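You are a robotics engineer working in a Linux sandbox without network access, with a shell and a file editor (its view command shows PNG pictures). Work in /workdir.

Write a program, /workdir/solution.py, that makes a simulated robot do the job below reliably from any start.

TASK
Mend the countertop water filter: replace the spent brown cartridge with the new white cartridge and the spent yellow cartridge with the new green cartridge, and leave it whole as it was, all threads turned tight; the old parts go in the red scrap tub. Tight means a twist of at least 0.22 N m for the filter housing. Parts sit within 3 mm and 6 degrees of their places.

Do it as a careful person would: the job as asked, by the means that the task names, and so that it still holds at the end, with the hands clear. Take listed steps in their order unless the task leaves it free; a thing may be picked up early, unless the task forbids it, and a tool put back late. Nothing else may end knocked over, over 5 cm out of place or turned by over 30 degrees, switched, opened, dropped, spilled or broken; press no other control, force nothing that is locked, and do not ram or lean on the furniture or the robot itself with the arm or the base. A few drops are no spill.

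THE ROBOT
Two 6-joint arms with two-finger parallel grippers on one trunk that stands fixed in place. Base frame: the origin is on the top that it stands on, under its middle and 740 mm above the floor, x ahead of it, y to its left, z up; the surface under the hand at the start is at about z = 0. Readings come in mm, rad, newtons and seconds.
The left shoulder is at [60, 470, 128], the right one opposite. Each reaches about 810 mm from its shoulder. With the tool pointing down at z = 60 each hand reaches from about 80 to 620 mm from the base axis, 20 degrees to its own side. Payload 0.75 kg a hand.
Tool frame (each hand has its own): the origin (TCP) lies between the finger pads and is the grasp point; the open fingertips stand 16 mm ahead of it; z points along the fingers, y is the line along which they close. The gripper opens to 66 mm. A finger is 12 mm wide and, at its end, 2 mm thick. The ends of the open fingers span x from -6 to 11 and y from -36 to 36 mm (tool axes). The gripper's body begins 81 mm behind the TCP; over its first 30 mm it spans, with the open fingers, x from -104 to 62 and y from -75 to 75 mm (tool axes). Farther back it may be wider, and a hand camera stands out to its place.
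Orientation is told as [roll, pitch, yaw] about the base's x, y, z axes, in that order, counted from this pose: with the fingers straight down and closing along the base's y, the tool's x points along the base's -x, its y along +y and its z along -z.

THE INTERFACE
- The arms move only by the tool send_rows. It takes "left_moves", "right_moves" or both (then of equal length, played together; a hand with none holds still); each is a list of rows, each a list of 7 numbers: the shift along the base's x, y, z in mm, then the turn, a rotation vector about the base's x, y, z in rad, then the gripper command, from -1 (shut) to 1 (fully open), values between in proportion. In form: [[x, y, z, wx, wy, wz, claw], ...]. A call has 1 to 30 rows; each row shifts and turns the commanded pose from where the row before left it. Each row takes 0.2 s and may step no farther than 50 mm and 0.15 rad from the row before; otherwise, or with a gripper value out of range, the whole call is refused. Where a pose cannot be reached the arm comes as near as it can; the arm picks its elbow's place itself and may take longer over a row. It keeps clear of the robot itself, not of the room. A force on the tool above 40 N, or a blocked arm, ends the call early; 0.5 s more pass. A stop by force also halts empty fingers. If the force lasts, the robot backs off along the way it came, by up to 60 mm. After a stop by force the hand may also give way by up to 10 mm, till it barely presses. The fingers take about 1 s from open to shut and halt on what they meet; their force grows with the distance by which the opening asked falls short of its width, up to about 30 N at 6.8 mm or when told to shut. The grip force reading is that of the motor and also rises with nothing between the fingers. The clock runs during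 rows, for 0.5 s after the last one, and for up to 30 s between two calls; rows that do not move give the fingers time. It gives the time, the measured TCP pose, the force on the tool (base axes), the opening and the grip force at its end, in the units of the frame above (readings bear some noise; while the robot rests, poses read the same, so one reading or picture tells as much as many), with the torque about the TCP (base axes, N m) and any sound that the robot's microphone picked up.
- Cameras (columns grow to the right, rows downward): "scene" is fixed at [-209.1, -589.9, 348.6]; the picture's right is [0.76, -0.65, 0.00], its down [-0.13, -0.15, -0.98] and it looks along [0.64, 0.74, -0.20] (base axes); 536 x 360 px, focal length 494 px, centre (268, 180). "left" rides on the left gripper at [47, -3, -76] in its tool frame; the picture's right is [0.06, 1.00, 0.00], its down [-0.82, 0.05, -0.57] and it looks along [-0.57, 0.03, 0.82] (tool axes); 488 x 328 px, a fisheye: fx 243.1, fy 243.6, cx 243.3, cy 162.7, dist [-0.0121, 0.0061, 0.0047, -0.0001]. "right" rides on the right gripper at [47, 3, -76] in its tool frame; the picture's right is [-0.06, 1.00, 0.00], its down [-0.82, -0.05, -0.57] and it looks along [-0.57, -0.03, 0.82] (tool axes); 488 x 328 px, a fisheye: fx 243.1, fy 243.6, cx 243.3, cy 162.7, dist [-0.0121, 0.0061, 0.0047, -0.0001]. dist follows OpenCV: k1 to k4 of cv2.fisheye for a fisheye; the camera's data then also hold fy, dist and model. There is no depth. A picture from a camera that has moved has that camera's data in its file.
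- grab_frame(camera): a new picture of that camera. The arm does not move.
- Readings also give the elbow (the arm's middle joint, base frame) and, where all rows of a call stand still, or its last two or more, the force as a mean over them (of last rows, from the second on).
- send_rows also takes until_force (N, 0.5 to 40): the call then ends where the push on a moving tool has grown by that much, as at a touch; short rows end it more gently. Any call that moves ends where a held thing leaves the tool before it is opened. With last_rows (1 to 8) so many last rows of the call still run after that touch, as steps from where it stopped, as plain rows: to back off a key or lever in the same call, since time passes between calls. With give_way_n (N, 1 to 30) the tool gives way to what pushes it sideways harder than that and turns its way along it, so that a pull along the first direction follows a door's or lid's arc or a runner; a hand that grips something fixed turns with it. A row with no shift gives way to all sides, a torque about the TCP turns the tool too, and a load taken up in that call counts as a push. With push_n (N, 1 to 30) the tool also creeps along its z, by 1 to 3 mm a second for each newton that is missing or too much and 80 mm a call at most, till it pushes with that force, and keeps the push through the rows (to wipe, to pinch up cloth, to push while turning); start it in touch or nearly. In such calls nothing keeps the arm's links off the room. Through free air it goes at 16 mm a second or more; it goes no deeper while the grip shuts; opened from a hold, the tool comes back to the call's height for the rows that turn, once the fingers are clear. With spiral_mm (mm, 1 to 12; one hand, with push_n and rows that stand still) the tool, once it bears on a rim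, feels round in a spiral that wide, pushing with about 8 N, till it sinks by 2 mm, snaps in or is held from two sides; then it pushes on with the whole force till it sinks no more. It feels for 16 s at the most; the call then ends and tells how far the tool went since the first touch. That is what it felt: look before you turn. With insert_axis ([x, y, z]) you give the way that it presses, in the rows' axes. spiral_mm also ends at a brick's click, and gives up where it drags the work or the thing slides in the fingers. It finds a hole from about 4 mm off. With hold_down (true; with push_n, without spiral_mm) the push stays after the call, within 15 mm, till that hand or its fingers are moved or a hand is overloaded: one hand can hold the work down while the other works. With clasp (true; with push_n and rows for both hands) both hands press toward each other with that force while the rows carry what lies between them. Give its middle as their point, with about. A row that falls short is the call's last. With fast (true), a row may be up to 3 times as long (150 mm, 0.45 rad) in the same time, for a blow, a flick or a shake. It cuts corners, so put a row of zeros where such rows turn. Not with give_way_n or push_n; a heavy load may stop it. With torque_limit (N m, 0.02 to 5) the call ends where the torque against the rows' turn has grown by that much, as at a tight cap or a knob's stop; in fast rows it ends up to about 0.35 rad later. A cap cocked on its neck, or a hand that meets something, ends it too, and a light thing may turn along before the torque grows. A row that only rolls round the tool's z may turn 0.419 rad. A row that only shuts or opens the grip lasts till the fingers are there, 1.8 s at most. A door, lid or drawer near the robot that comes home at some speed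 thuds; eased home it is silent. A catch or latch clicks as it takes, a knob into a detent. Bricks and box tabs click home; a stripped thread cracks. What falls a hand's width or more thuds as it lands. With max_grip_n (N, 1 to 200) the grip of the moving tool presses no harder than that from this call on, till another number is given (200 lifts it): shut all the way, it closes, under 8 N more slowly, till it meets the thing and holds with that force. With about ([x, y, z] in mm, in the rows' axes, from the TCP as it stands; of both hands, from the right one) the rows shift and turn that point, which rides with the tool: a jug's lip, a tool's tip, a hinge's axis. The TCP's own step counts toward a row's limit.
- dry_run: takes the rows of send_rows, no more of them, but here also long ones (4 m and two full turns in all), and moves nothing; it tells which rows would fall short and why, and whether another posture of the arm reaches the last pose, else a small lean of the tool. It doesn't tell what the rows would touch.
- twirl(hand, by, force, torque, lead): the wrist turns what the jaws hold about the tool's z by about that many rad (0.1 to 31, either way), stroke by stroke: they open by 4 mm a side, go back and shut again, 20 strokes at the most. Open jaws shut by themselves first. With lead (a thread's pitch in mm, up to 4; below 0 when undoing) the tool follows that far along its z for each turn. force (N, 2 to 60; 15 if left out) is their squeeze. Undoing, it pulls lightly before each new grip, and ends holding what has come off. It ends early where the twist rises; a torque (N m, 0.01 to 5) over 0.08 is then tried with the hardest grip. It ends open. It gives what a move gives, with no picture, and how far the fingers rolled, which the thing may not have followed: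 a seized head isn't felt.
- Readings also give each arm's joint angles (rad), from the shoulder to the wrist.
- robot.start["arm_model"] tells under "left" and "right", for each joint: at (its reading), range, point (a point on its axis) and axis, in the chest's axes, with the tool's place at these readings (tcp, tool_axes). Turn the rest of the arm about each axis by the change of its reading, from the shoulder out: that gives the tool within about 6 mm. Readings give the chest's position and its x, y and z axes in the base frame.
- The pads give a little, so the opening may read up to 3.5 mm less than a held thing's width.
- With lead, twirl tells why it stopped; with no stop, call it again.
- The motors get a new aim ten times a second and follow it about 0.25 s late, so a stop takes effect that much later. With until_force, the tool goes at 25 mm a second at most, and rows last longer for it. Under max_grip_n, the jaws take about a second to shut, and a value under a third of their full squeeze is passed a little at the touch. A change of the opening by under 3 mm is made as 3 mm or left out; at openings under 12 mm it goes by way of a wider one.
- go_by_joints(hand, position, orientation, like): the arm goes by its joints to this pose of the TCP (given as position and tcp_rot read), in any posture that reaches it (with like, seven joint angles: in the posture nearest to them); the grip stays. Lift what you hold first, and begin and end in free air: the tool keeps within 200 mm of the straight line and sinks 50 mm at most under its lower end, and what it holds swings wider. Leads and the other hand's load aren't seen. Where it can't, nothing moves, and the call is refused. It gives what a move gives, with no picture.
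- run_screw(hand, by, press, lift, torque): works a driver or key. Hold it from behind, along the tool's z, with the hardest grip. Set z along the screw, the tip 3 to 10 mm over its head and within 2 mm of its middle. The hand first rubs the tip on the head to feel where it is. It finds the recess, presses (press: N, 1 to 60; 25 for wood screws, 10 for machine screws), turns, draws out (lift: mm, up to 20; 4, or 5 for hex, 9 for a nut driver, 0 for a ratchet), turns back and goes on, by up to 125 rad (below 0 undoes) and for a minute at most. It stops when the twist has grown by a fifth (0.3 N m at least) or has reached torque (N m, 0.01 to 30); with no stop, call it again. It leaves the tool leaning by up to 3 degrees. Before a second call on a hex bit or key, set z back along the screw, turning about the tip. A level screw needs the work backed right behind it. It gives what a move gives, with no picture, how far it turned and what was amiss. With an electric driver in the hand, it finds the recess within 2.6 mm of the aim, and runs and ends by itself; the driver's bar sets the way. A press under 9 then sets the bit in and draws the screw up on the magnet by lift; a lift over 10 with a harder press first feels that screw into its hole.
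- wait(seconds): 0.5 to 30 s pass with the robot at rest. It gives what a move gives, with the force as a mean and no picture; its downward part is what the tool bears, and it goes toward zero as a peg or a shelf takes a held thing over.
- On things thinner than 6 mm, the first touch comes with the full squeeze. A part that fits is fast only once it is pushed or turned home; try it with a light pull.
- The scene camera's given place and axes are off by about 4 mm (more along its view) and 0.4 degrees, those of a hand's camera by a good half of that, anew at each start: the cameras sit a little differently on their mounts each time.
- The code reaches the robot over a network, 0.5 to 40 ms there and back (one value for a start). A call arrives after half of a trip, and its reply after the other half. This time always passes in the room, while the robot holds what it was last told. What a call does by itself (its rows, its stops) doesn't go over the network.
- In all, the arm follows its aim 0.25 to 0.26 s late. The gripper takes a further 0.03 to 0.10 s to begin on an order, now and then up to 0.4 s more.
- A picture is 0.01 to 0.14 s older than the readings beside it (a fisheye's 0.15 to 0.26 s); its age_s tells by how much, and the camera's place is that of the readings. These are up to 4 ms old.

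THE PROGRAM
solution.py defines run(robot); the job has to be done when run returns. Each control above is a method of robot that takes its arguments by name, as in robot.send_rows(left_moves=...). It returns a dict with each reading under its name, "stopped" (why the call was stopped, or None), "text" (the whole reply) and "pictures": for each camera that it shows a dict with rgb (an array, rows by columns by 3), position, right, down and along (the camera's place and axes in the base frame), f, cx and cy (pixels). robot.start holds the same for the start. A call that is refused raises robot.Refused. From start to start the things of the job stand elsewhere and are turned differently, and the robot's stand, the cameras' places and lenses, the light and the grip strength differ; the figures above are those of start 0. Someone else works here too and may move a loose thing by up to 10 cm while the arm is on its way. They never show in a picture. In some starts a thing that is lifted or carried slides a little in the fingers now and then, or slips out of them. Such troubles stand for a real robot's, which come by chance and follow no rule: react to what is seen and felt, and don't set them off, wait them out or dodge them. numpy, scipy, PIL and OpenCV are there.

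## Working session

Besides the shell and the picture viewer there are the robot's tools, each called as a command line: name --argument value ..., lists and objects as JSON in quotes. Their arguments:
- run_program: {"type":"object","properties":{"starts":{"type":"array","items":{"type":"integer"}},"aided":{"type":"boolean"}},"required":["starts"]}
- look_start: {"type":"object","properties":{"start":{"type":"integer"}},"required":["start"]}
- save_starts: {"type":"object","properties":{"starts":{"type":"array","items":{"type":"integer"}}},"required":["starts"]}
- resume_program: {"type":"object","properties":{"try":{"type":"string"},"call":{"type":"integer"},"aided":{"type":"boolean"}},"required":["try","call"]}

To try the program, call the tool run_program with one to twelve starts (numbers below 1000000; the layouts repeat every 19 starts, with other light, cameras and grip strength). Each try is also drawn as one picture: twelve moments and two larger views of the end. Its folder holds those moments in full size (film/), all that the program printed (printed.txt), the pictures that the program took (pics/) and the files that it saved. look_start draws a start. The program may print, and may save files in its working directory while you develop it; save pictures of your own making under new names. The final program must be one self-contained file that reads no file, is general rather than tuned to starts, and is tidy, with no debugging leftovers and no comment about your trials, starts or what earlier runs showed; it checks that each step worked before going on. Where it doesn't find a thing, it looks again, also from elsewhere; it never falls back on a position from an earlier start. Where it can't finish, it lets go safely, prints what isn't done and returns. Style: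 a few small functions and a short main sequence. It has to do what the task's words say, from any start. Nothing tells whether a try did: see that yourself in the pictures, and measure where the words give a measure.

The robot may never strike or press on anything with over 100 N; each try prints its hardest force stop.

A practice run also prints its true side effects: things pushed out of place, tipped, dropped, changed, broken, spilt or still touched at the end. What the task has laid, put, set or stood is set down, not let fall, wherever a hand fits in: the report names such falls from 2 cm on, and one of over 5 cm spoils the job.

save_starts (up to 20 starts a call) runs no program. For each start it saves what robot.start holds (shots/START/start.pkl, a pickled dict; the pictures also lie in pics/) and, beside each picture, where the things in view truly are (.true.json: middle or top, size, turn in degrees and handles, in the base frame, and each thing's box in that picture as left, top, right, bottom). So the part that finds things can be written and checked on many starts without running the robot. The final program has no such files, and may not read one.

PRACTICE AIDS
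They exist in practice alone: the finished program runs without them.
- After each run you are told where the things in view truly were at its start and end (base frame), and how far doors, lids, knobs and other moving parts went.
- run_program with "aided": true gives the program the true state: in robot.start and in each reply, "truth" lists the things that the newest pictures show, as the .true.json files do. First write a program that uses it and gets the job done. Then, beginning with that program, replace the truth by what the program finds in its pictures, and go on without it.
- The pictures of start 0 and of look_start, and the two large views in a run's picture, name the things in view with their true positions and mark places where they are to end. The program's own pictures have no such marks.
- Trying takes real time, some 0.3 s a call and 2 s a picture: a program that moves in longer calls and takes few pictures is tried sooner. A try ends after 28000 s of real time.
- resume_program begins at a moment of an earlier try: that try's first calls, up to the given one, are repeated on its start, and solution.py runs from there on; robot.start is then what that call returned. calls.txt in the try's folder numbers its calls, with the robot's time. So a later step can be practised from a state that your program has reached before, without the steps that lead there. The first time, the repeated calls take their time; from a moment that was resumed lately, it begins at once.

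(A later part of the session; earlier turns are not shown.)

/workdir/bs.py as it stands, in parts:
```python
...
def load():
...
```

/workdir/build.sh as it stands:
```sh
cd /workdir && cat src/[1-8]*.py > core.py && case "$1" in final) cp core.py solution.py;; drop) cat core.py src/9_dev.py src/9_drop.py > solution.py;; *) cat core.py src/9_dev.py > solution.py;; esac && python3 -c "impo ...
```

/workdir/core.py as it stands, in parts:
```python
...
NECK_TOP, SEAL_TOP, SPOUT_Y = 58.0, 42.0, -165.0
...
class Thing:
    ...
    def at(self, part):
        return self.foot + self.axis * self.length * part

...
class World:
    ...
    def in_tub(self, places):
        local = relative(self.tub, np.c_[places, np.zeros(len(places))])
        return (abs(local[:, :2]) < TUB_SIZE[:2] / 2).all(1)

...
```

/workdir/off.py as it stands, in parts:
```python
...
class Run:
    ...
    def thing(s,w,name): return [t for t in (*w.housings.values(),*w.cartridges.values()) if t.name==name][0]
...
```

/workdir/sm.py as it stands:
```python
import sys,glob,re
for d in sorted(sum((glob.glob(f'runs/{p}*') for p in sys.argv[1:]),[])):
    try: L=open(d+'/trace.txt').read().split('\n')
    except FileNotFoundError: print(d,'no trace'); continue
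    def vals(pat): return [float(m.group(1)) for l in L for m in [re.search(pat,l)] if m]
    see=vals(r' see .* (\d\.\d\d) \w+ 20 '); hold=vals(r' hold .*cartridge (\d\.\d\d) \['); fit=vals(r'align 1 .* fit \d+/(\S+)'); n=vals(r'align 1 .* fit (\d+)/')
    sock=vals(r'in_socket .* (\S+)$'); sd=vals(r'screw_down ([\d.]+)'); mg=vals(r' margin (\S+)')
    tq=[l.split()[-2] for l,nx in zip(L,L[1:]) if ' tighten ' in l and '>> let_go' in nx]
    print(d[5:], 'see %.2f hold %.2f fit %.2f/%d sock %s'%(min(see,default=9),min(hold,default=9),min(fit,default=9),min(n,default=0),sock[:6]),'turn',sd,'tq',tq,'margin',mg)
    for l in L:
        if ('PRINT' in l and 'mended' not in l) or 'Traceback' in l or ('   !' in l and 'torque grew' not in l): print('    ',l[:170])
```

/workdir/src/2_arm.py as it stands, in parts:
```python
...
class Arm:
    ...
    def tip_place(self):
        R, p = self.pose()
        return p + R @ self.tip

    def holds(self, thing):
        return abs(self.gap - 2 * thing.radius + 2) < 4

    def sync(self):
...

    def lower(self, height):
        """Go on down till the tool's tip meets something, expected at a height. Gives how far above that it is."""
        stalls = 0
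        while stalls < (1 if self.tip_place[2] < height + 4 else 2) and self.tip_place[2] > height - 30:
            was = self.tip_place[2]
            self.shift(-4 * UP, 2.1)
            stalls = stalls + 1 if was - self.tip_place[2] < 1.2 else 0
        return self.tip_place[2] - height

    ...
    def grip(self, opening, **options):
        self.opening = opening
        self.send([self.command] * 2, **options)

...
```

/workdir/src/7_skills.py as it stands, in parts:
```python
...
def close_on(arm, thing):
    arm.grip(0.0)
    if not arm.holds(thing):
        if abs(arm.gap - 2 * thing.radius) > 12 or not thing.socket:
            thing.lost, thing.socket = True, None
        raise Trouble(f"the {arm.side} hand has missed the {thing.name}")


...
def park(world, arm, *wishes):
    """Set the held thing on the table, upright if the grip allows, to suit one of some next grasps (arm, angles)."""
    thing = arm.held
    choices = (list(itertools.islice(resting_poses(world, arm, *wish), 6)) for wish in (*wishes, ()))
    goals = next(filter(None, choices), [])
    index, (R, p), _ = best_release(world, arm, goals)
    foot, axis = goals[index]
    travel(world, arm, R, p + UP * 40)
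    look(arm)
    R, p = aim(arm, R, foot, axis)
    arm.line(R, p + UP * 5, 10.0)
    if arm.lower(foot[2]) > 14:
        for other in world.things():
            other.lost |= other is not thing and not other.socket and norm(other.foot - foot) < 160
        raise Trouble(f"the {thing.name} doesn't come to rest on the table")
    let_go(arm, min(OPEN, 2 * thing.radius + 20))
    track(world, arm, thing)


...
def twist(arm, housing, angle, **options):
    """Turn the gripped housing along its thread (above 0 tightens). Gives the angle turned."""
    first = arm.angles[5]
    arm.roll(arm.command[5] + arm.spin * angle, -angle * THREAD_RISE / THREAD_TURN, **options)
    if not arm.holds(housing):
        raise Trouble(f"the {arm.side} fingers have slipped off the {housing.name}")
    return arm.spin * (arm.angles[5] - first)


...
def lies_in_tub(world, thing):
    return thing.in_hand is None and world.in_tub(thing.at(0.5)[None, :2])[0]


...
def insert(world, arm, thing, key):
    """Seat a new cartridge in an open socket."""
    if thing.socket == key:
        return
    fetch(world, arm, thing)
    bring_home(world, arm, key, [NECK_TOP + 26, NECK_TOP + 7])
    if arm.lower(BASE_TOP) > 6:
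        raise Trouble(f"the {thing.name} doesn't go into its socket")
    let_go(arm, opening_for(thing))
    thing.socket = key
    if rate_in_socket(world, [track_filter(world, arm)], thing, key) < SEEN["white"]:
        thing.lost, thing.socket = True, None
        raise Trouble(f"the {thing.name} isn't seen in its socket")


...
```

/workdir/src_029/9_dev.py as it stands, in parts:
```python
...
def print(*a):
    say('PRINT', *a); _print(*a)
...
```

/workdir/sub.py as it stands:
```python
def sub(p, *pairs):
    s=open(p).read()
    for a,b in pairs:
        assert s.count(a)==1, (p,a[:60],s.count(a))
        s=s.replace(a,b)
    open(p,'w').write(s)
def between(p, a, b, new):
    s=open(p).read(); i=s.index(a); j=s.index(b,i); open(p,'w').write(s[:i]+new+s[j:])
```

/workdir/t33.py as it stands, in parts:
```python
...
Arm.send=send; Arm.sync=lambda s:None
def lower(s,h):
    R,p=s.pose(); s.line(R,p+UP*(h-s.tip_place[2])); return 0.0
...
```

```bash
cd /workdir && python3 sm.py 030 2>&1 | cut -c1-170 | grep -v "DEV DROP\|thud\|plan"; cat > tc.sh <<'E'
# usage: tc.sh RUN fromcall tocall [all]
d=$(ls -d runs/$1* | head -1)
if [ -n "$4" ]; then pat='>> rest'; else pat=' roll \| grip \| swing \| line \|>> rest\| settle '; fi
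grep -v "$pat" $d/trace.txt | awk -F'[][ ]+' -v a=$2 -v b=$3 '$2>=a && $2<=b' | cut -c1-${W:-180} | awk '/choose/{c++; l=$0; next} {if(c)print "   choose x" c; c=0; print}'
E
grep -n "has left the" runs/030_start50/trace.txt
```

```text
030_start41 see 0.63 hold 0.64 fit 0.86/75 sock [0.72, 0.66, 0.09, 0.8] turn [18.12, 19.07, 18.06] tq ['1.25', '1.11'] margin []
     [250 t=416] PRINT dropped housing of the yellow cartridge from [281.1, -154.3, 267.4]
     [416 t=745] PRINT dropped green cartridge from [264.5, -86.4, 264.2]
030_start43 see 0.60 hold 0.60 fit 0.86/75 sock [0.65, 0.36, 0.81] turn [18.07, 18.97, 19.51, 17.98] tq ['0.78', '0.66'] margin []
     [196 t=310] PRINT dropped housing of the brown cartridge from [135.5, 96.4, 141.5]
     [304 t=496]    ! send_rows stopped in row 9 (right hand): the held thing left the tool; the commanded pose is now the measured one stopped in row 9 (right hand): the
     [304 t=496] PRINT Mishap: the right arm was stopped: stopped in row 9 (right hand): the held thing left the tool; the commanded pose is now the measured one
     [353 t=641] PRINT dropped housing of the yellow cartridge from [297.5, -158.1, 217.1]
030_start49 see 0.63 hold 0.62 fit 0.85/36 sock [0.75, 0.36, 0.79] turn [18.66, 18.02] tq ['0.86', '0.72'] margin []
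     [183 t=299] PRINT dropped housing of the brown cartridge from [135.7, 66.4, 136.4]
030_start50 see 0.66 hold 0.66 fit 0.84/73 sock [0.6, 0.05, 0.75, 0.8] turn [19.04, 18.0, 18.03] tq ['0.66', '0.65'] margin [-6.0, -2.0]
     [102 t=169] PRINT dropped housing of the brown cartridge from [184.9, 27.7, 258.3]
     [239 t=448] PRINT Mishap: the brown cartridge has left the left hand
     [285 t=508] PRINT dropped white cartridge from [206.2, 21.7, 145.3]
030_start51 see 0.46 hold 0.64 fit 0.88/80 sock [0.11, 0.72, 0.35, 0.8] turn [18.16, 18.0] tq ['0.63', '1.22'] margin []
     [155 t=265] PRINT dropped white cartridge from [48.6, -67.6, 283.9]
     [207 t=350]    ! send_rows stopped in row 3 (right hand): the force on the tool passed its limit at 46 N (the readings are from after the stop); the commanded pose i
     [207 t=350] PRINT Mishap: the right arm was stopped: stopped in row 3 (right hand): the force on the tool passed its limit at 46 N (the readings are from after the s
     [231 t=412] PRINT Mishap: the white cartridge lies another way round
     [350 t=600] PRINT dropped housing of the brown cartridge from [20.5, 215.9, 180.8]
     [610 t=1042] PRINT Mishap: the green cartridge doesn't go into its socket
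030_start52 see 0.58 hold 0.61 fit 0.75/70 sock [0.74, 0.81] turn [20.02, 18.04, 17.97] tq ['0.96', '0.71'] margin []
     [95 t=161] PRINT dropped housing of the brown cartridge from [301.7, 22.9, 253.7]
254:[239 t=448] PRINT Mishap: the brown cartridge has left the left hand
```

```bash
cd /workdir && sh tc.sh 030_start50 222 268 all | cut -c1-200; echo; sh tc.sh 030_start51 176 232 | cut -c1-170; sh tc.sh 030_start51 205 208 all; echo; sh tc.sh 030_start51 590 612 | cut -c1-170
```

```text
[223 t=425]        swing l 2 p [175.9 103.1 152.1] tip z 152.1  F [-6.9, 7.4, -0.6] T [0.06, -0.14, 0.15] j6 -2.27 gap 52.9 
[224 t=427]        line l 1 p [177.6 102.7 116.9] tip z 116.9 miss [ 2.4 -0.9  2. ] 0.9 F [1.7, -2.0, 3.1] T [0.15, 0.11, 0.07] j6 -2.35 gap 52.9 
[226 t=428]     see brown cartridge 0.74 standing 20 [118.  103.7   0. ]
[226 t=428]     track brown cartridge est [118.  103.7  47.5] tilt 0.0 err [-12.   -1.3  -0.5] truetilt 0
[227 t=429]        line l 1 p [150.5 104.6 101.2] tip z 101.2 miss [ 1.6  0.9 -0.9] 0.4 F [7.3, -8.7, -0.9] T [0.15, 0.01, -0.1] j6 -2.35 gap 52.9 
[228 t=430]        settle l 1 p [149.4 103.7 102.8] tip z 102.8 miss [0.4 0.1 0.7] 0.6 F [4.6, -5.6, -3.5] T [0.01, -0.21, 0.05] j6 -2.35 gap 52.9 
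[229 t=432]        line l 1 p [118. 104.  80.] tip z 80.0 miss [-0.1  0.4  0. ] 0.5 F [6.2, -8.5, -3.9] T [0.2, 0.05, -0.06] j6 -2.38 gap 52.9 
[229 t=432]        settle l 0 p [118. 104.  80.] tip z 80.0 miss [-0.1  0.4  0. ] 0.5 F [6.2, -8.5, -3.9] T [0.2, 0.05, -0.06] j6 -2.38 gap 52.9 
[230 t=433]        grip l 1 p [117.6 103.8  80.8] tip z 80.8  F [3.9, -6.0, -0.1] T [0.05, 0.0, -0.14] j6 -2.38 gap 27.3 
[231 t=435]        line l 1 p [116.5 105.1 119.8] tip z 38.9 miss [-1.2  1.8 -1.1] 0.3 F [-0.8, 0.4, -7.0] T [-0.16, -0.16, 0.0] j6 -2.31 gap 27.3 
[233 t=436]     hold brown cartridge 0.83 [74.2 -0.  34.2] -62.8 gap 27.3 est [124.6 105.4  86.5] tilt 7.9 err [-3.4 -1.6 -0.5] truetilt 0
   choose x1
[234 t=438]        line l 1 p [115.2 105.7 167.9] tip z 87.5 miss [-1.5  0.3  0.3] 0.2 F [1.5, -0.1, -6.6] T [-0.17, -0.18, 0.0] j6 -2.21 gap 27.3 
[236 t=445]        swing l 2 p [218.8 202.4 126.2] tip z 101.9  F [5.7, -7.8, -0.4] T [0.06, 0.13, -0.06] j6 -0.26 gap 27.0 
[237 t=446]        line l 1 p [220.1 205.4 107.6] tip z 84.4 miss [-0.3  0.8  1.3] 0.0 F [-1.0, -1.5, 3.3] T [0.05, 0.01, 0.11] j6 -0.26 gap 27.0 
[239 t=448] PRINT Mishap: the brown cartridge has left the left hand
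[239 t=448] >> recover 
[239 t=448] >> let_go left
[241 t=450]        grip l 1 p [220.1 205.4 106.9] tip z 106.9  F [0.1, 1.2, 0.1] T [0.02, 0.05, -0.06] j6 -0.26 gap 53.2 
[242 t=452]        line l 1 p [223.1 197.5 166.4] tip z 166.4 miss [ 0.7  0.9 -1.8] 0.3 F [0.4, 0.4, -5.1] T [-0.06, -0.17, 0.05] j6 -0.26 gap 53.2 
[242 t=452] >> search brown cartridge
[243 t=456]        swing l 1 p [194.7 260.5 252.3] tip z 252.3  F [5.4, -5.8, 3.5] T [-0.04, 0.01, -0.14] j6 0.98 gap 53.2 
[244 t=458]        roll l 1 p [194.4 261.6 252.2] tip z 252.2  F [3.4, -5.9, 4.3] T [0.04, 0.11, -0.1] j6 2.61 gap 53.2 True
[247 t=460]        roll l 1 p [194.7 261.2 252.2] tip z 252.2  F [0.7, -4.1, 2.8] T [0.02, -0.08, 0.1] j6 1.58 gap 53.2 True
[250 t=462]        roll l 1 p [194.2 261.9 251.6] tip z 251.6  F [1.4, -1.9, -0.1] T [-0.09, -0.02, 0.11] j6 0.54 gap 53.2 True
[253 t=464]        roll l 1 p [193.9 262.2 251.6] tip z 251.6  F [-1.0, -3.3, -0.6] T [-0.07, -0.13, 0.1] j6 -0.51 gap 53.2 True
[256 t=466]        roll l 1 p [194.3 261.4 251.6] tip z 251.6  F [1.6, -4.1, 1.7] T [-0.09, -0.08, 0.1] j6 -1.55 gap 53.2 True
[259 t=468]        roll l 1 p [194.7 261.9 251.8] tip z 251.8  F [1.3, -2.9, 2.4] T [0.15, 0.0, 0.12] j6 -2.61 gap 53.2 True
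[261 t=469]     see brown cartridge 0.40 standing 170 [231.9 225.9   4. ]
[261 t=469]     in_socket brown cartridge brown 0.05
[261 t=469]     see brown cartridge 0.40 lying 170 [272.1 153.6  20.5]
[261 t=469]     upside_down brown cartridge False
[261 t=469]     find_loose brown cartridge 6 170 True None est [248.6 194.8  20.5] tilt 90.0 err [  0.6  -6.2 -20.5] truetilt 60
[261 t=469] >> discard brown cartridge
[261 t=469] >> insert left white cartridge brown
   choose x1
[261 t=469] >> pick left white cartridge
   choose x1
[263 t=484]        swing l 2 p [ 66.  222.6 145.2] tip z 145.2  F [0.9, -0.4, 3.6] T [0.12, 0.07, -0.11] j6 1.80 gap 53.2 
[265 t=485]     see white cartridge 0.81 standing 20 [ 68.4 222.3   0. ]
[265 t=485]     track white cartridge est [ 68.4 222.3  47.5] tilt 0.0 err [ 1.4 -0.7 -0.5] truetilt 0
[266 t=486]        line l 1 p [ 69.5 223.1 117.6] tip z 117.6 miss [ 1.1  0.8 -0.4] 0.4 F [-0.7, -0.4, 2.5] T [-0.05, -0.02, 0.06] j6 1.78 gap 53.2 
[266 t=486]        settle l 0 p [ 69.5 223.1 117.6] tip z 117.6 miss [ 1.1  0.8 -0.4] 0.4 F [-0.7, -0.4, 2.5] T [-0.05, -0.02, 0.06] j6 1.78 gap 53.2 
[267 t=488]        line l 1 p [ 69.3 221.4  81.5] tip z 81.5 miss [ 0.9 -0.9  1.5] 0.1 F [0.3, -1.4, 2.8] T [0.1, 0.09, -0.01] j6 1.78 gap 53.2 

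[181 t=299]     see white cartridge 0.34 standing 170 [  25.5 -177.8    0. ]
[181 t=299]     in_socket white cartridge brown 0.11
[181 t=299]     see white cartridge 0.71 lying 170 [  14.8 -254.1   16.5]
[181 t=299]     upside_down white cartridge False
[181 t=299]     find_loose white cartridge 6 170 True None est [  21.8 -207.2   16.5] tilt 90.0 err [-10.2  -5.2  -0.5] truetilt 90
[181 t=299] >> insert left white cartridge brown
   choose x7
[181 t=299] >> pick right white cartridge
   choose x1
[186 t=308]     see white cartridge 0.75 lying 20 [  17.3 -252.    16.5]
[186 t=308]     upside_down white cartridge False
[186 t=308]     track white cartridge est [  24.5 -205.1   16.5] tilt 90.0 err [-7.5 -3.1 -0.5] truetilt 90
[198 t=321]     hold white cartridge 0.71 [-79.4  -0.3   3.4] 91.2 gap 30.8 est [  23.4 -206.5   55.2] tilt 91.4 err [-7.6 -2.5  0.2] truetilt 89
[198 t=321] >> park right
   choose x1956
[201 t=342]     hold white cartridge 0.66 [-79.    0.1   2.5] 91.3 gap 30.8 est [  10.2 -224.3   65. ] tilt 89.4 err [-6.8 -2.3  2. ] truetilt 92
[207 t=350]    ! send_rows stopped in row 3 (right hand): the force on the tool passed its limit at 46 N (the readings are from after the stop); the commanded pose is now
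[207 t=350] PRINT Mishap: the right arm was stopped: stopped in row 3 (right hand): the force on the tool passed its limit at 46 N (the readings are from after the stop);
[207 t=350] >> recover 
[208 t=352] >> insert left white cartridge brown
[208 t=352] >> park right
   choose x2004
[212 t=371]     hold white cartridge 0.67 [-79.8  -0.2  -4.6] 98.6 gap 29.1 est [   7.9 -221.4   66.2] tilt 96.0 err [-8.1 -3.4 -2.8] truetilt 91
[217 t=378]        lower r 4 p [  31.2 -205.4   17.1] tip z 9.7  F [1.5, -6.6, 28.9] T [-0.55, 0.18, 0.17] j6 -2.05 gap 29.1 -6.751798534097873
[217 t=378] >> let_go right
[222 t=383]     see white cartridge 0.76 lying 20 [ -21.1 -266.2   16.5]
[222 t=383]     upside_down white cartridge False
[222 t=383]     track white cartridge est [  12.4 -232.5   16.5] tilt 90.0 err [-6.6 -3.5 -0.5] truetilt 90
   choose x4
[222 t=383] >> pick left white cartridge
   choose x1
[231 t=412]     see white cartridge 0.46 lying 20 [ -23.  -262.4   16.5]
[231 t=412]     see white cartridge 0.45 lying 120 [ -23.6 -263.3   16.5]
[231 t=412]     upside_down white cartridge True
[231 t=412]     track white cartridge est [  10.3 -228.6   16.5] tilt 90.0 err [-8.7  0.4 -0.5] truetilt 90
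[231 t=412] PRINT Mishap: the white cartridge lies another way round
[231 t=412] >> recover 
[231 t=412] >> let_go left
[207 t=350]    ! send_rows stopped in row 3 (right hand): the force on the tool passed its limit at 46 N (the readings are from after the stop); the commanded pose is now the measu
[207 t=350] PRINT Mishap: the right arm was stopped: stopped in row 3 (right hand): the force on the tool passed its limit at 46 N (the readings are from after the stop); the comma
[207 t=350] >> recover 
[208 t=352]        line r 1 p [  31.7 -202.3   42.8] tip z 37.7 miss [-0.6 -0.  -2.3] 0.2 F [1.4, -0.2, -6.9] T [0.11, 0.02, 0.13] j6 -2.25 gap 29.1 
[208 t=352] >> insert left white cartridge brown
[208 t=352] >> park right

[594 t=1020]     hold green cartridge 0.86 [ 1.2  0.2 80. ] -0.7 gap 30.5 est [79.4 56.8 85.6] tilt 1.2 err [-10.6  -1.2   1.6] truetilt 1
   choose x1
[599 t=1031]     hold green cartridge 0.83 [ 2.9  0.2 82. ] -1.3 gap 30.5 est [ 189.7 -158.9  131.4] tilt 0.6 err [-9.3 -1.9 -0.6] truetilt 1
[599 t=1031]     align 1 True filter [189.8 -72.2] -0.2 fit 156/0.97 err [-10.2  -2.2]
[602 t=1034]     hold green cartridge 0.83 [ 3.5  0.3 82.3] -1.7 gap 30.5 est [ 188.4 -156.8  111.2] tilt 0.5 err [-10.6  -1.8  -0.8] truetilt 0
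[602 t=1034]     align 1 True filter [189.5 -71.7] -0.1 fit 153/0.97 err [-10.5  -1.7]
[610 t=1042]        lower r 2 p [ 194.6 -152.4  141.5] tip z 59.2  F [2.1, -0.5, 19.2] T [-0.63, 0.19, 0.06] j6 0.90 gap 30.5 21.192292823317302
[610 t=1042] PRINT Mishap: the green cartridge doesn't go into its socket
[610 t=1042] >> recover 
[611 t=1045] >> insert right green cartridge yellow
```

```bash
cd /workdir && sh tc.sh 030_start51 598 625 all | cut -c1-210; python3 - <<'E'
import pickle
st,L,SN=pickle.load(open('/workdir/runs/030_start51/log.pkl','rb'))
for i in (150,186,231,260,280,300,320,340,690):
    tr=[x[2].get('truth') for x in L[:i] if x[2].get('truth')][-1]
    print(i,[(t['centre'],t['tilt'],t['yaw']) for t in tr if t['name'].startswith('white') and 'centre' in t])
E
grep -h "gap" runs/0[23]*/trace.txt | grep " hold " | awk '{for(i=1;i<=NF;i++) if($i=="gap") print ($4=="housing"?"h":$4), int($(i+1))}' | sort | uniq -c | awk '{printf "%s %s:%s  ",$2,$3,$1} END{print ""}'
```

```text
[599 t=1031]     hold green cartridge 0.83 [ 2.9  0.2 82. ] -1.3 gap 30.5 est [ 189.7 -158.9  131.4] tilt 0.6 err [-9.3 -1.9 -0.6] truetilt 1
[599 t=1031]     align 1 True filter [189.8 -72.2] -0.2 fit 156/0.97 err [-10.2  -2.2]
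[599 t=1031]        settle r 0 p [ 191.1 -159.   166. ] tip z 83.9 miss [-0.3 -1.4  0. ] 0.6 F [-0.2, 0.8, 2.7] T [-0.07, 0.09, 0.07] j6 0.89 gap 30.5 
[600 t=1033]        line r 1 p [ 189.7 -156.9  146. ] tip z 63.9 miss [-0.9  0.7 -1.1] 0.3 F [1.6, 0.9, 3.4] T [-0.06, 0.14, 0.12] j6 0.89 gap 30.5 
[602 t=1034]     hold green cartridge 0.83 [ 3.5  0.3 82.3] -1.7 gap 30.5 est [ 188.4 -156.8  111.2] tilt 0.5 err [-10.6  -1.8  -0.8] truetilt 0
[602 t=1034]     align 1 True filter [189.5 -71.7] -0.1 fit 153/0.97 err [-10.5  -1.7]
[607 t=1039]        settle r 5 p [ 190.3 -156.9  142.1] tip z 59.7 miss [-0.8 -0.7 -4. ] 0.6 F [-2.3, -6.2, -1.8] T [-0.15, -0.02, -0.01] j6 0.89 gap 30.5 
[608 t=1040]        line r 1 p [ 191.9 -154.6  141.8] tip z 59.5 miss [1.9 3.1 5.5] 0.8 F [1.9, 2.7, 10.2] T [-0.48, 0.22, 0.12] j6 0.90 gap 30.5 
[610 t=1042]        lower r 2 p [ 194.6 -152.4  141.5] tip z 59.2  F [2.1, -0.5, 19.2] T [-0.63, 0.19, 0.06] j6 0.90 gap 30.5 21.192292823317302
[610 t=1042] PRINT Mishap: the green cartridge doesn't go into its socket
[610 t=1042] >> recover 
[611 t=1045]        line r 1 p [ 193.6 -152.3  223.6] tip z 141.3 miss [-1.4 -0.4 -1.7] 0.5 F [-0.4, 0.0, -6.0] T [0.12, -0.02, -0.14] j6 0.89 gap 30.5 
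[611 t=1045] >> insert right green cartridge yellow
   choose x1
[612 t=1047]        swing r 1 p [ 191.3 -154.9  168.4] tip z 86.1  F [2.2, 1.6, 2.6] T [-0.06, 0.06, 0.16] j6 1.16 gap 30.5 
[614 t=1048]     hold green cartridge 0.75 [ 6.6 -0.7 80.3] -3.2 gap 30.5 est [ 188.5 -155.   135.4] tilt 1.5 err [-10.5  -2.    1.4] truetilt 2
[614 t=1048]     align 1 True filter [189.7 -71.4] -0.1 fit 146/0.92 err [-10.3  -1.4]
[615 t=1050]        line r 1 p [ 192.  -158.   166.2] tip z 85.6 miss [-0.  -3.2 -2.3] 0.6 F [-1.9, -6.7, -3.2] T [0.12, 0.01, 0.1] j6 1.18 gap 30.5 
[616 t=1050]        line r 1 p [ 191.2 -157.   166.1] tip z 85.6 miss [-0.6 -2.2 -2.3] 0.7 F [-1.5, -7.9, -3.7] T [-0.07, 0.06, 0.15] j6 1.19 gap 30.5 
[617 t=1051]        settle r 3 p [ 191.6 -155.8  166.4] tip z 85.9 miss [ 0.  -0.5 -2. ] 0.3 F [-2.6, -7.3, -3.7] T [-0.13, 0.01, -0.11] j6 1.19 gap 30.5 
[618 t=1053]        line r 1 p [ 193.6 -153.8  147.9] tip z 67.3 miss [2.3 2.9 2.3] 0.7 F [-0.6, 0.8, 2.7] T [-0.11, -0.03, 0.0] j6 1.19 gap 30.5 
[620 t=1054]     hold green cartridge 0.79 [ 7.  -0.8 80.4] -3.6 gap 30.5 est [ 191.7 -153.7  114. ] tilt 0.7 err [-11.3  -1.7   1. ] truetilt 1
[620 t=1054]     align 1 True filter [189.3 -71.5] -0.0 fit 109/0.89 err [-10.7  -1.5]
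[621 t=1055]        line r 1 p [ 190.3 -156.7  149.5] tip z 68.7 miss [-0.9 -0.9  2.2] 0.0 F [4.9, 7.0, -0.4] T [0.01, 0.07, 0.12] j6 1.19 gap 30.5 
[625 t=1059]        settle r 5 p [ 190.2 -156.1  149.3] tip z 68.6 miss [-0.7  0.1  2.1] 0.4 F [4.2, 7.7, -0.2] T [0.13, 0.07, 0.08] j6 1.19 gap 30.5 
150 [([47.0, -85.0, 49.0], 0, -126.0)]
186 [([32.0, -202.0, 17.0], 90, 172.0)]
231 [([19.0, -229.0, 17.0], 90, 135.0)]
260 [([70.0, -99.0, 50.0], 16, -2.0)]
280 [([60.0, -107.0, 48.0], 0, 1.0)]
300 [([94.0, 62.0, 48.0], 0, -33.0)]
320 [([200.0, 17.0, 113.0], 1, -33.0)]
340 [([200.0, 15.0, 86.0], 0, -33.0)]
690 [([200.0, 14.0, 86.0], 0, -33.0)]
brown 27:1  brown 28:2  brown 29:15  brown 30:74  green 30:146  green 31:3  h 52:487  h 53:66  white 29:1  white 30:145  white 31:2  yellow 27:4  yellow 29:35  yellow 30:301  yellow 31:3  
```

```bash
cd /workdir && python3 - <<'E'
from sub import *
sub('src/2_arm.py',
("""    def holds(self, thing):
        return abs(self.gap - 2 * thing.radius + 2) < 4
""","""    def holds(self, thing, slack=12.0):
        \"\"\"Whether the shut fingers stand as wide as a thing, less some slack.\"\"\"
        return -slack < self.gap - 2 * thing.radius < 3
"""),
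("""    def lower(self, height):
        \"\"\"Go on down till the tool's tip meets something, expected at a height. Gives how far above that it is.\"\"\"
""","""    def lower(self, height, beyond=30.0):
        \"\"\"Go on down till the tool's tip meets something, expected at a height. Gives how far above that it is.\"\"\"
"""),
("self.tip_place[2] > height - 30:","self.tip_place[2] > height - beyond:"))
sub('src/7_skills.py',
("""    arm.grip(0.0)
    if not arm.holds(thing):
""","""    arm.grip(0.0)
    if not arm.holds(thing, 8 if thing.colour else 6):
"""),
("    if not arm.holds(housing):","    if not arm.holds(housing, 6):"),
("    if arm.lower(foot[2]) > 14:","    if arm.lower(foot[2], 30 if axis[2] else 1) > 14:"),
("[NECK_TOP + 26, NECK_TOP + 7]","[NECK_TOP + 26, NECK_TOP + 9]"),
("world.in_tub(thing.at(0.5)[None, :2])[0]","world.in_tub(np.array([thing.at(0.1), thing.at(0.9)])[:, :2]).all()"))
sub('t33.py',("def lower(s,h):","def lower(s,h,b=0):"))
E
grep -n "holds" src/[1-7]*.py | cut -c1-140; python3 - <<'E'
import pickle,glob,numpy as np
for d in sorted(glob.glob('/workdir/runs/0[23]*_start*')):
    try: st,L,SN=pickle.load(open(d+'/log.pkl','rb'))
    except Exception: continue
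    for i,(n,k,r) in enumerate(L):
        if r.get('stopped') and 'left the tool' in r['stopped']:
            s='left' if 'left_moves' in k else 'right'; print(d[-12:],i+1,r[s+'_finger_gap'],r[s+'_position'])
E
sh tc.sh 028_start32 316 345 all | cut -c1-200 | head -20
```

```text
src/2_arm.py:116:    def holds(self, thing, slack=12.0):
src/5_moves.py:4:    """Points on the hand and on what it holds, in the tool's frame."""
src/6_looks.py:7:        if not arm.holds(arm.held):
src/7_skills.py:107:    if not arm.holds(thing, 8 if thing.colour else 6):
src/7_skills.py:257:    if not arm.holds(housing, 6):
src/7_skills.py:432:        if thing and arm.holds(thing):
s/023_start7 119 45.5 [89.9, -53.4, 54.4]
/024_start11 97 0.0 [297.4, 14.4, 251.4]
s/025_start2 218 0.0 [229.4, 14.8, 153.5]
s/025_start2 301 0.0 [226.0, -47.5, 197.1]
/027_start22 174 0.0 [198.9, 243.0, 142.4]
/028_start32 323 28.1 [144.4, 160.6, 37.3]
/029_start41 1190 0.0 [140.6, -37.1, 71.4]
/030_start43 304 0.0 [298.1, -158.7, 211.4]
[316 t=543]        grip l 1 p [ 77.9  98.4 252.2] tip z 252.2  F [0.3, 2.6, -1.2] T [0.15, 0.11, -0.06] j6 -2.61 gap 28.1 
[317 t=549]        swing l 1 p [150.4 146.  140.6] tip z 140.6  F [1.9, -10.0, 0.8] T [0.12, 0.06, -0.06] j6 -0.97 gap 28.1 
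[318 t=550]        line l 1 p [150.8 145.9  94.9] tip z 94.9 miss [ 0.6 -0.1 -1.3] 0.1 F [0.4, -1.2, 3.8] T [0.13, 0.09, -0.07] j6 -0.97 gap 28.1 
[320 t=551]     see yellow cartridge 0.71 lying 20 [111.3  91.8  16.5]
[320 t=551]     track yellow cartridge est [140.6 129.1  16.5] tilt 90.0 err [-4.4 -1.9 -0.5] truetilt 90
[321 t=553]        line l 1 p [152.  143.5  74.8] tip z 74.8 miss [-0.3 -0.6  0.5] 0.3 F [-0.7, -2.0, 4.3] T [0.14, -0.08, 0.05] j6 -0.96 gap 28.1 
[321 t=553]        settle l 0 p [152.  143.5  74.8] tip z 74.8 miss [-0.3 -0.6  0.5] 0.3 F [-0.7, -2.0, 4.3] T [0.14, -0.08, 0.05] j6 -0.96 gap 28.1 
[322 t=556]        line l 1 p [153.6 143.5  40.9] tip z 40.9 miss [ 1.2 -0.6  4.6] 0.4 F [0.2, -1.0, 16.1] T [0.29, 0.01, 0.13] j6 -0.96 gap 28.9 
[323 t=559]    ! send_rows stopped in row 9 (left hand): the held thing left the tool; the commanded pose is now the measured one stopped in row 9 (left hand): the held thing left 
[323 t=559] PRINT Mishap: the left arm was stopped: stopped in row 9 (left hand): the held thing left the tool; the commanded pose is now the measured one
[323 t=559] >> recover 
[323 t=559] >> let_go left
[325 t=561]        grip l 1 p [136.4 157.8  43. ] tip z 43.0  F [0.1, -0.1, 1.3] T [0.1, -0.01, -0.06] j6 -0.94 gap 48.4 
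[326 t=563]        line l 1 p [135.1 158.1 106.2] tip z 106.2 miss [-0.9 -0.9  1.2] 0.3 F [0.4, 0.7, -5.9] T [-0.12, 0.04, -0.09] j6 -0.94 gap 48.4 
[326 t=563] >> search yellow cartridge
[328 t=566]        line l 1 p [134.7 157.7 147.2] tip z 147.2 miss [-1.  -0.9  1.6] 0.3 F [-1.2, -0.3, -5.1] T [-0.08, -0.08, 0.05] j6 -0.95 gap 48.4 
[330 t=573]        swing l 2 p [132.2 168.3 250. ] tip z 250.0  F [0.2, 0.5, -4.1] T [-0.05, -0.11, -0.11] j6 1.31 gap 48.4 
[331 t=574]        roll l 1 p [132.1 168.6 251.2] tip z 251.2  F [0.6, -1.7, -2.3] T [0.09, 0.06, -0.11] j6 2.61 gap 48.4 True
[334 t=576]        roll l 1 p [131.8 168.5 252.1] tip z 252.1  F [0.8, -2.5, -0.8] T [0.12, -0.04, 0.08] j6 1.58 gap 48.4 True
[337 t=578]        roll l 1 p [131.8 168.5 252.7] tip z 252.7  F [0.2, -1.4, -2.2] T [-0.09, 0.06, 0.11] j6 0.53 gap 48.4 True
```

```bash
cd /workdir && sh build.sh drop && python3 -c "import solution"
```

```text
1613 core.py
```

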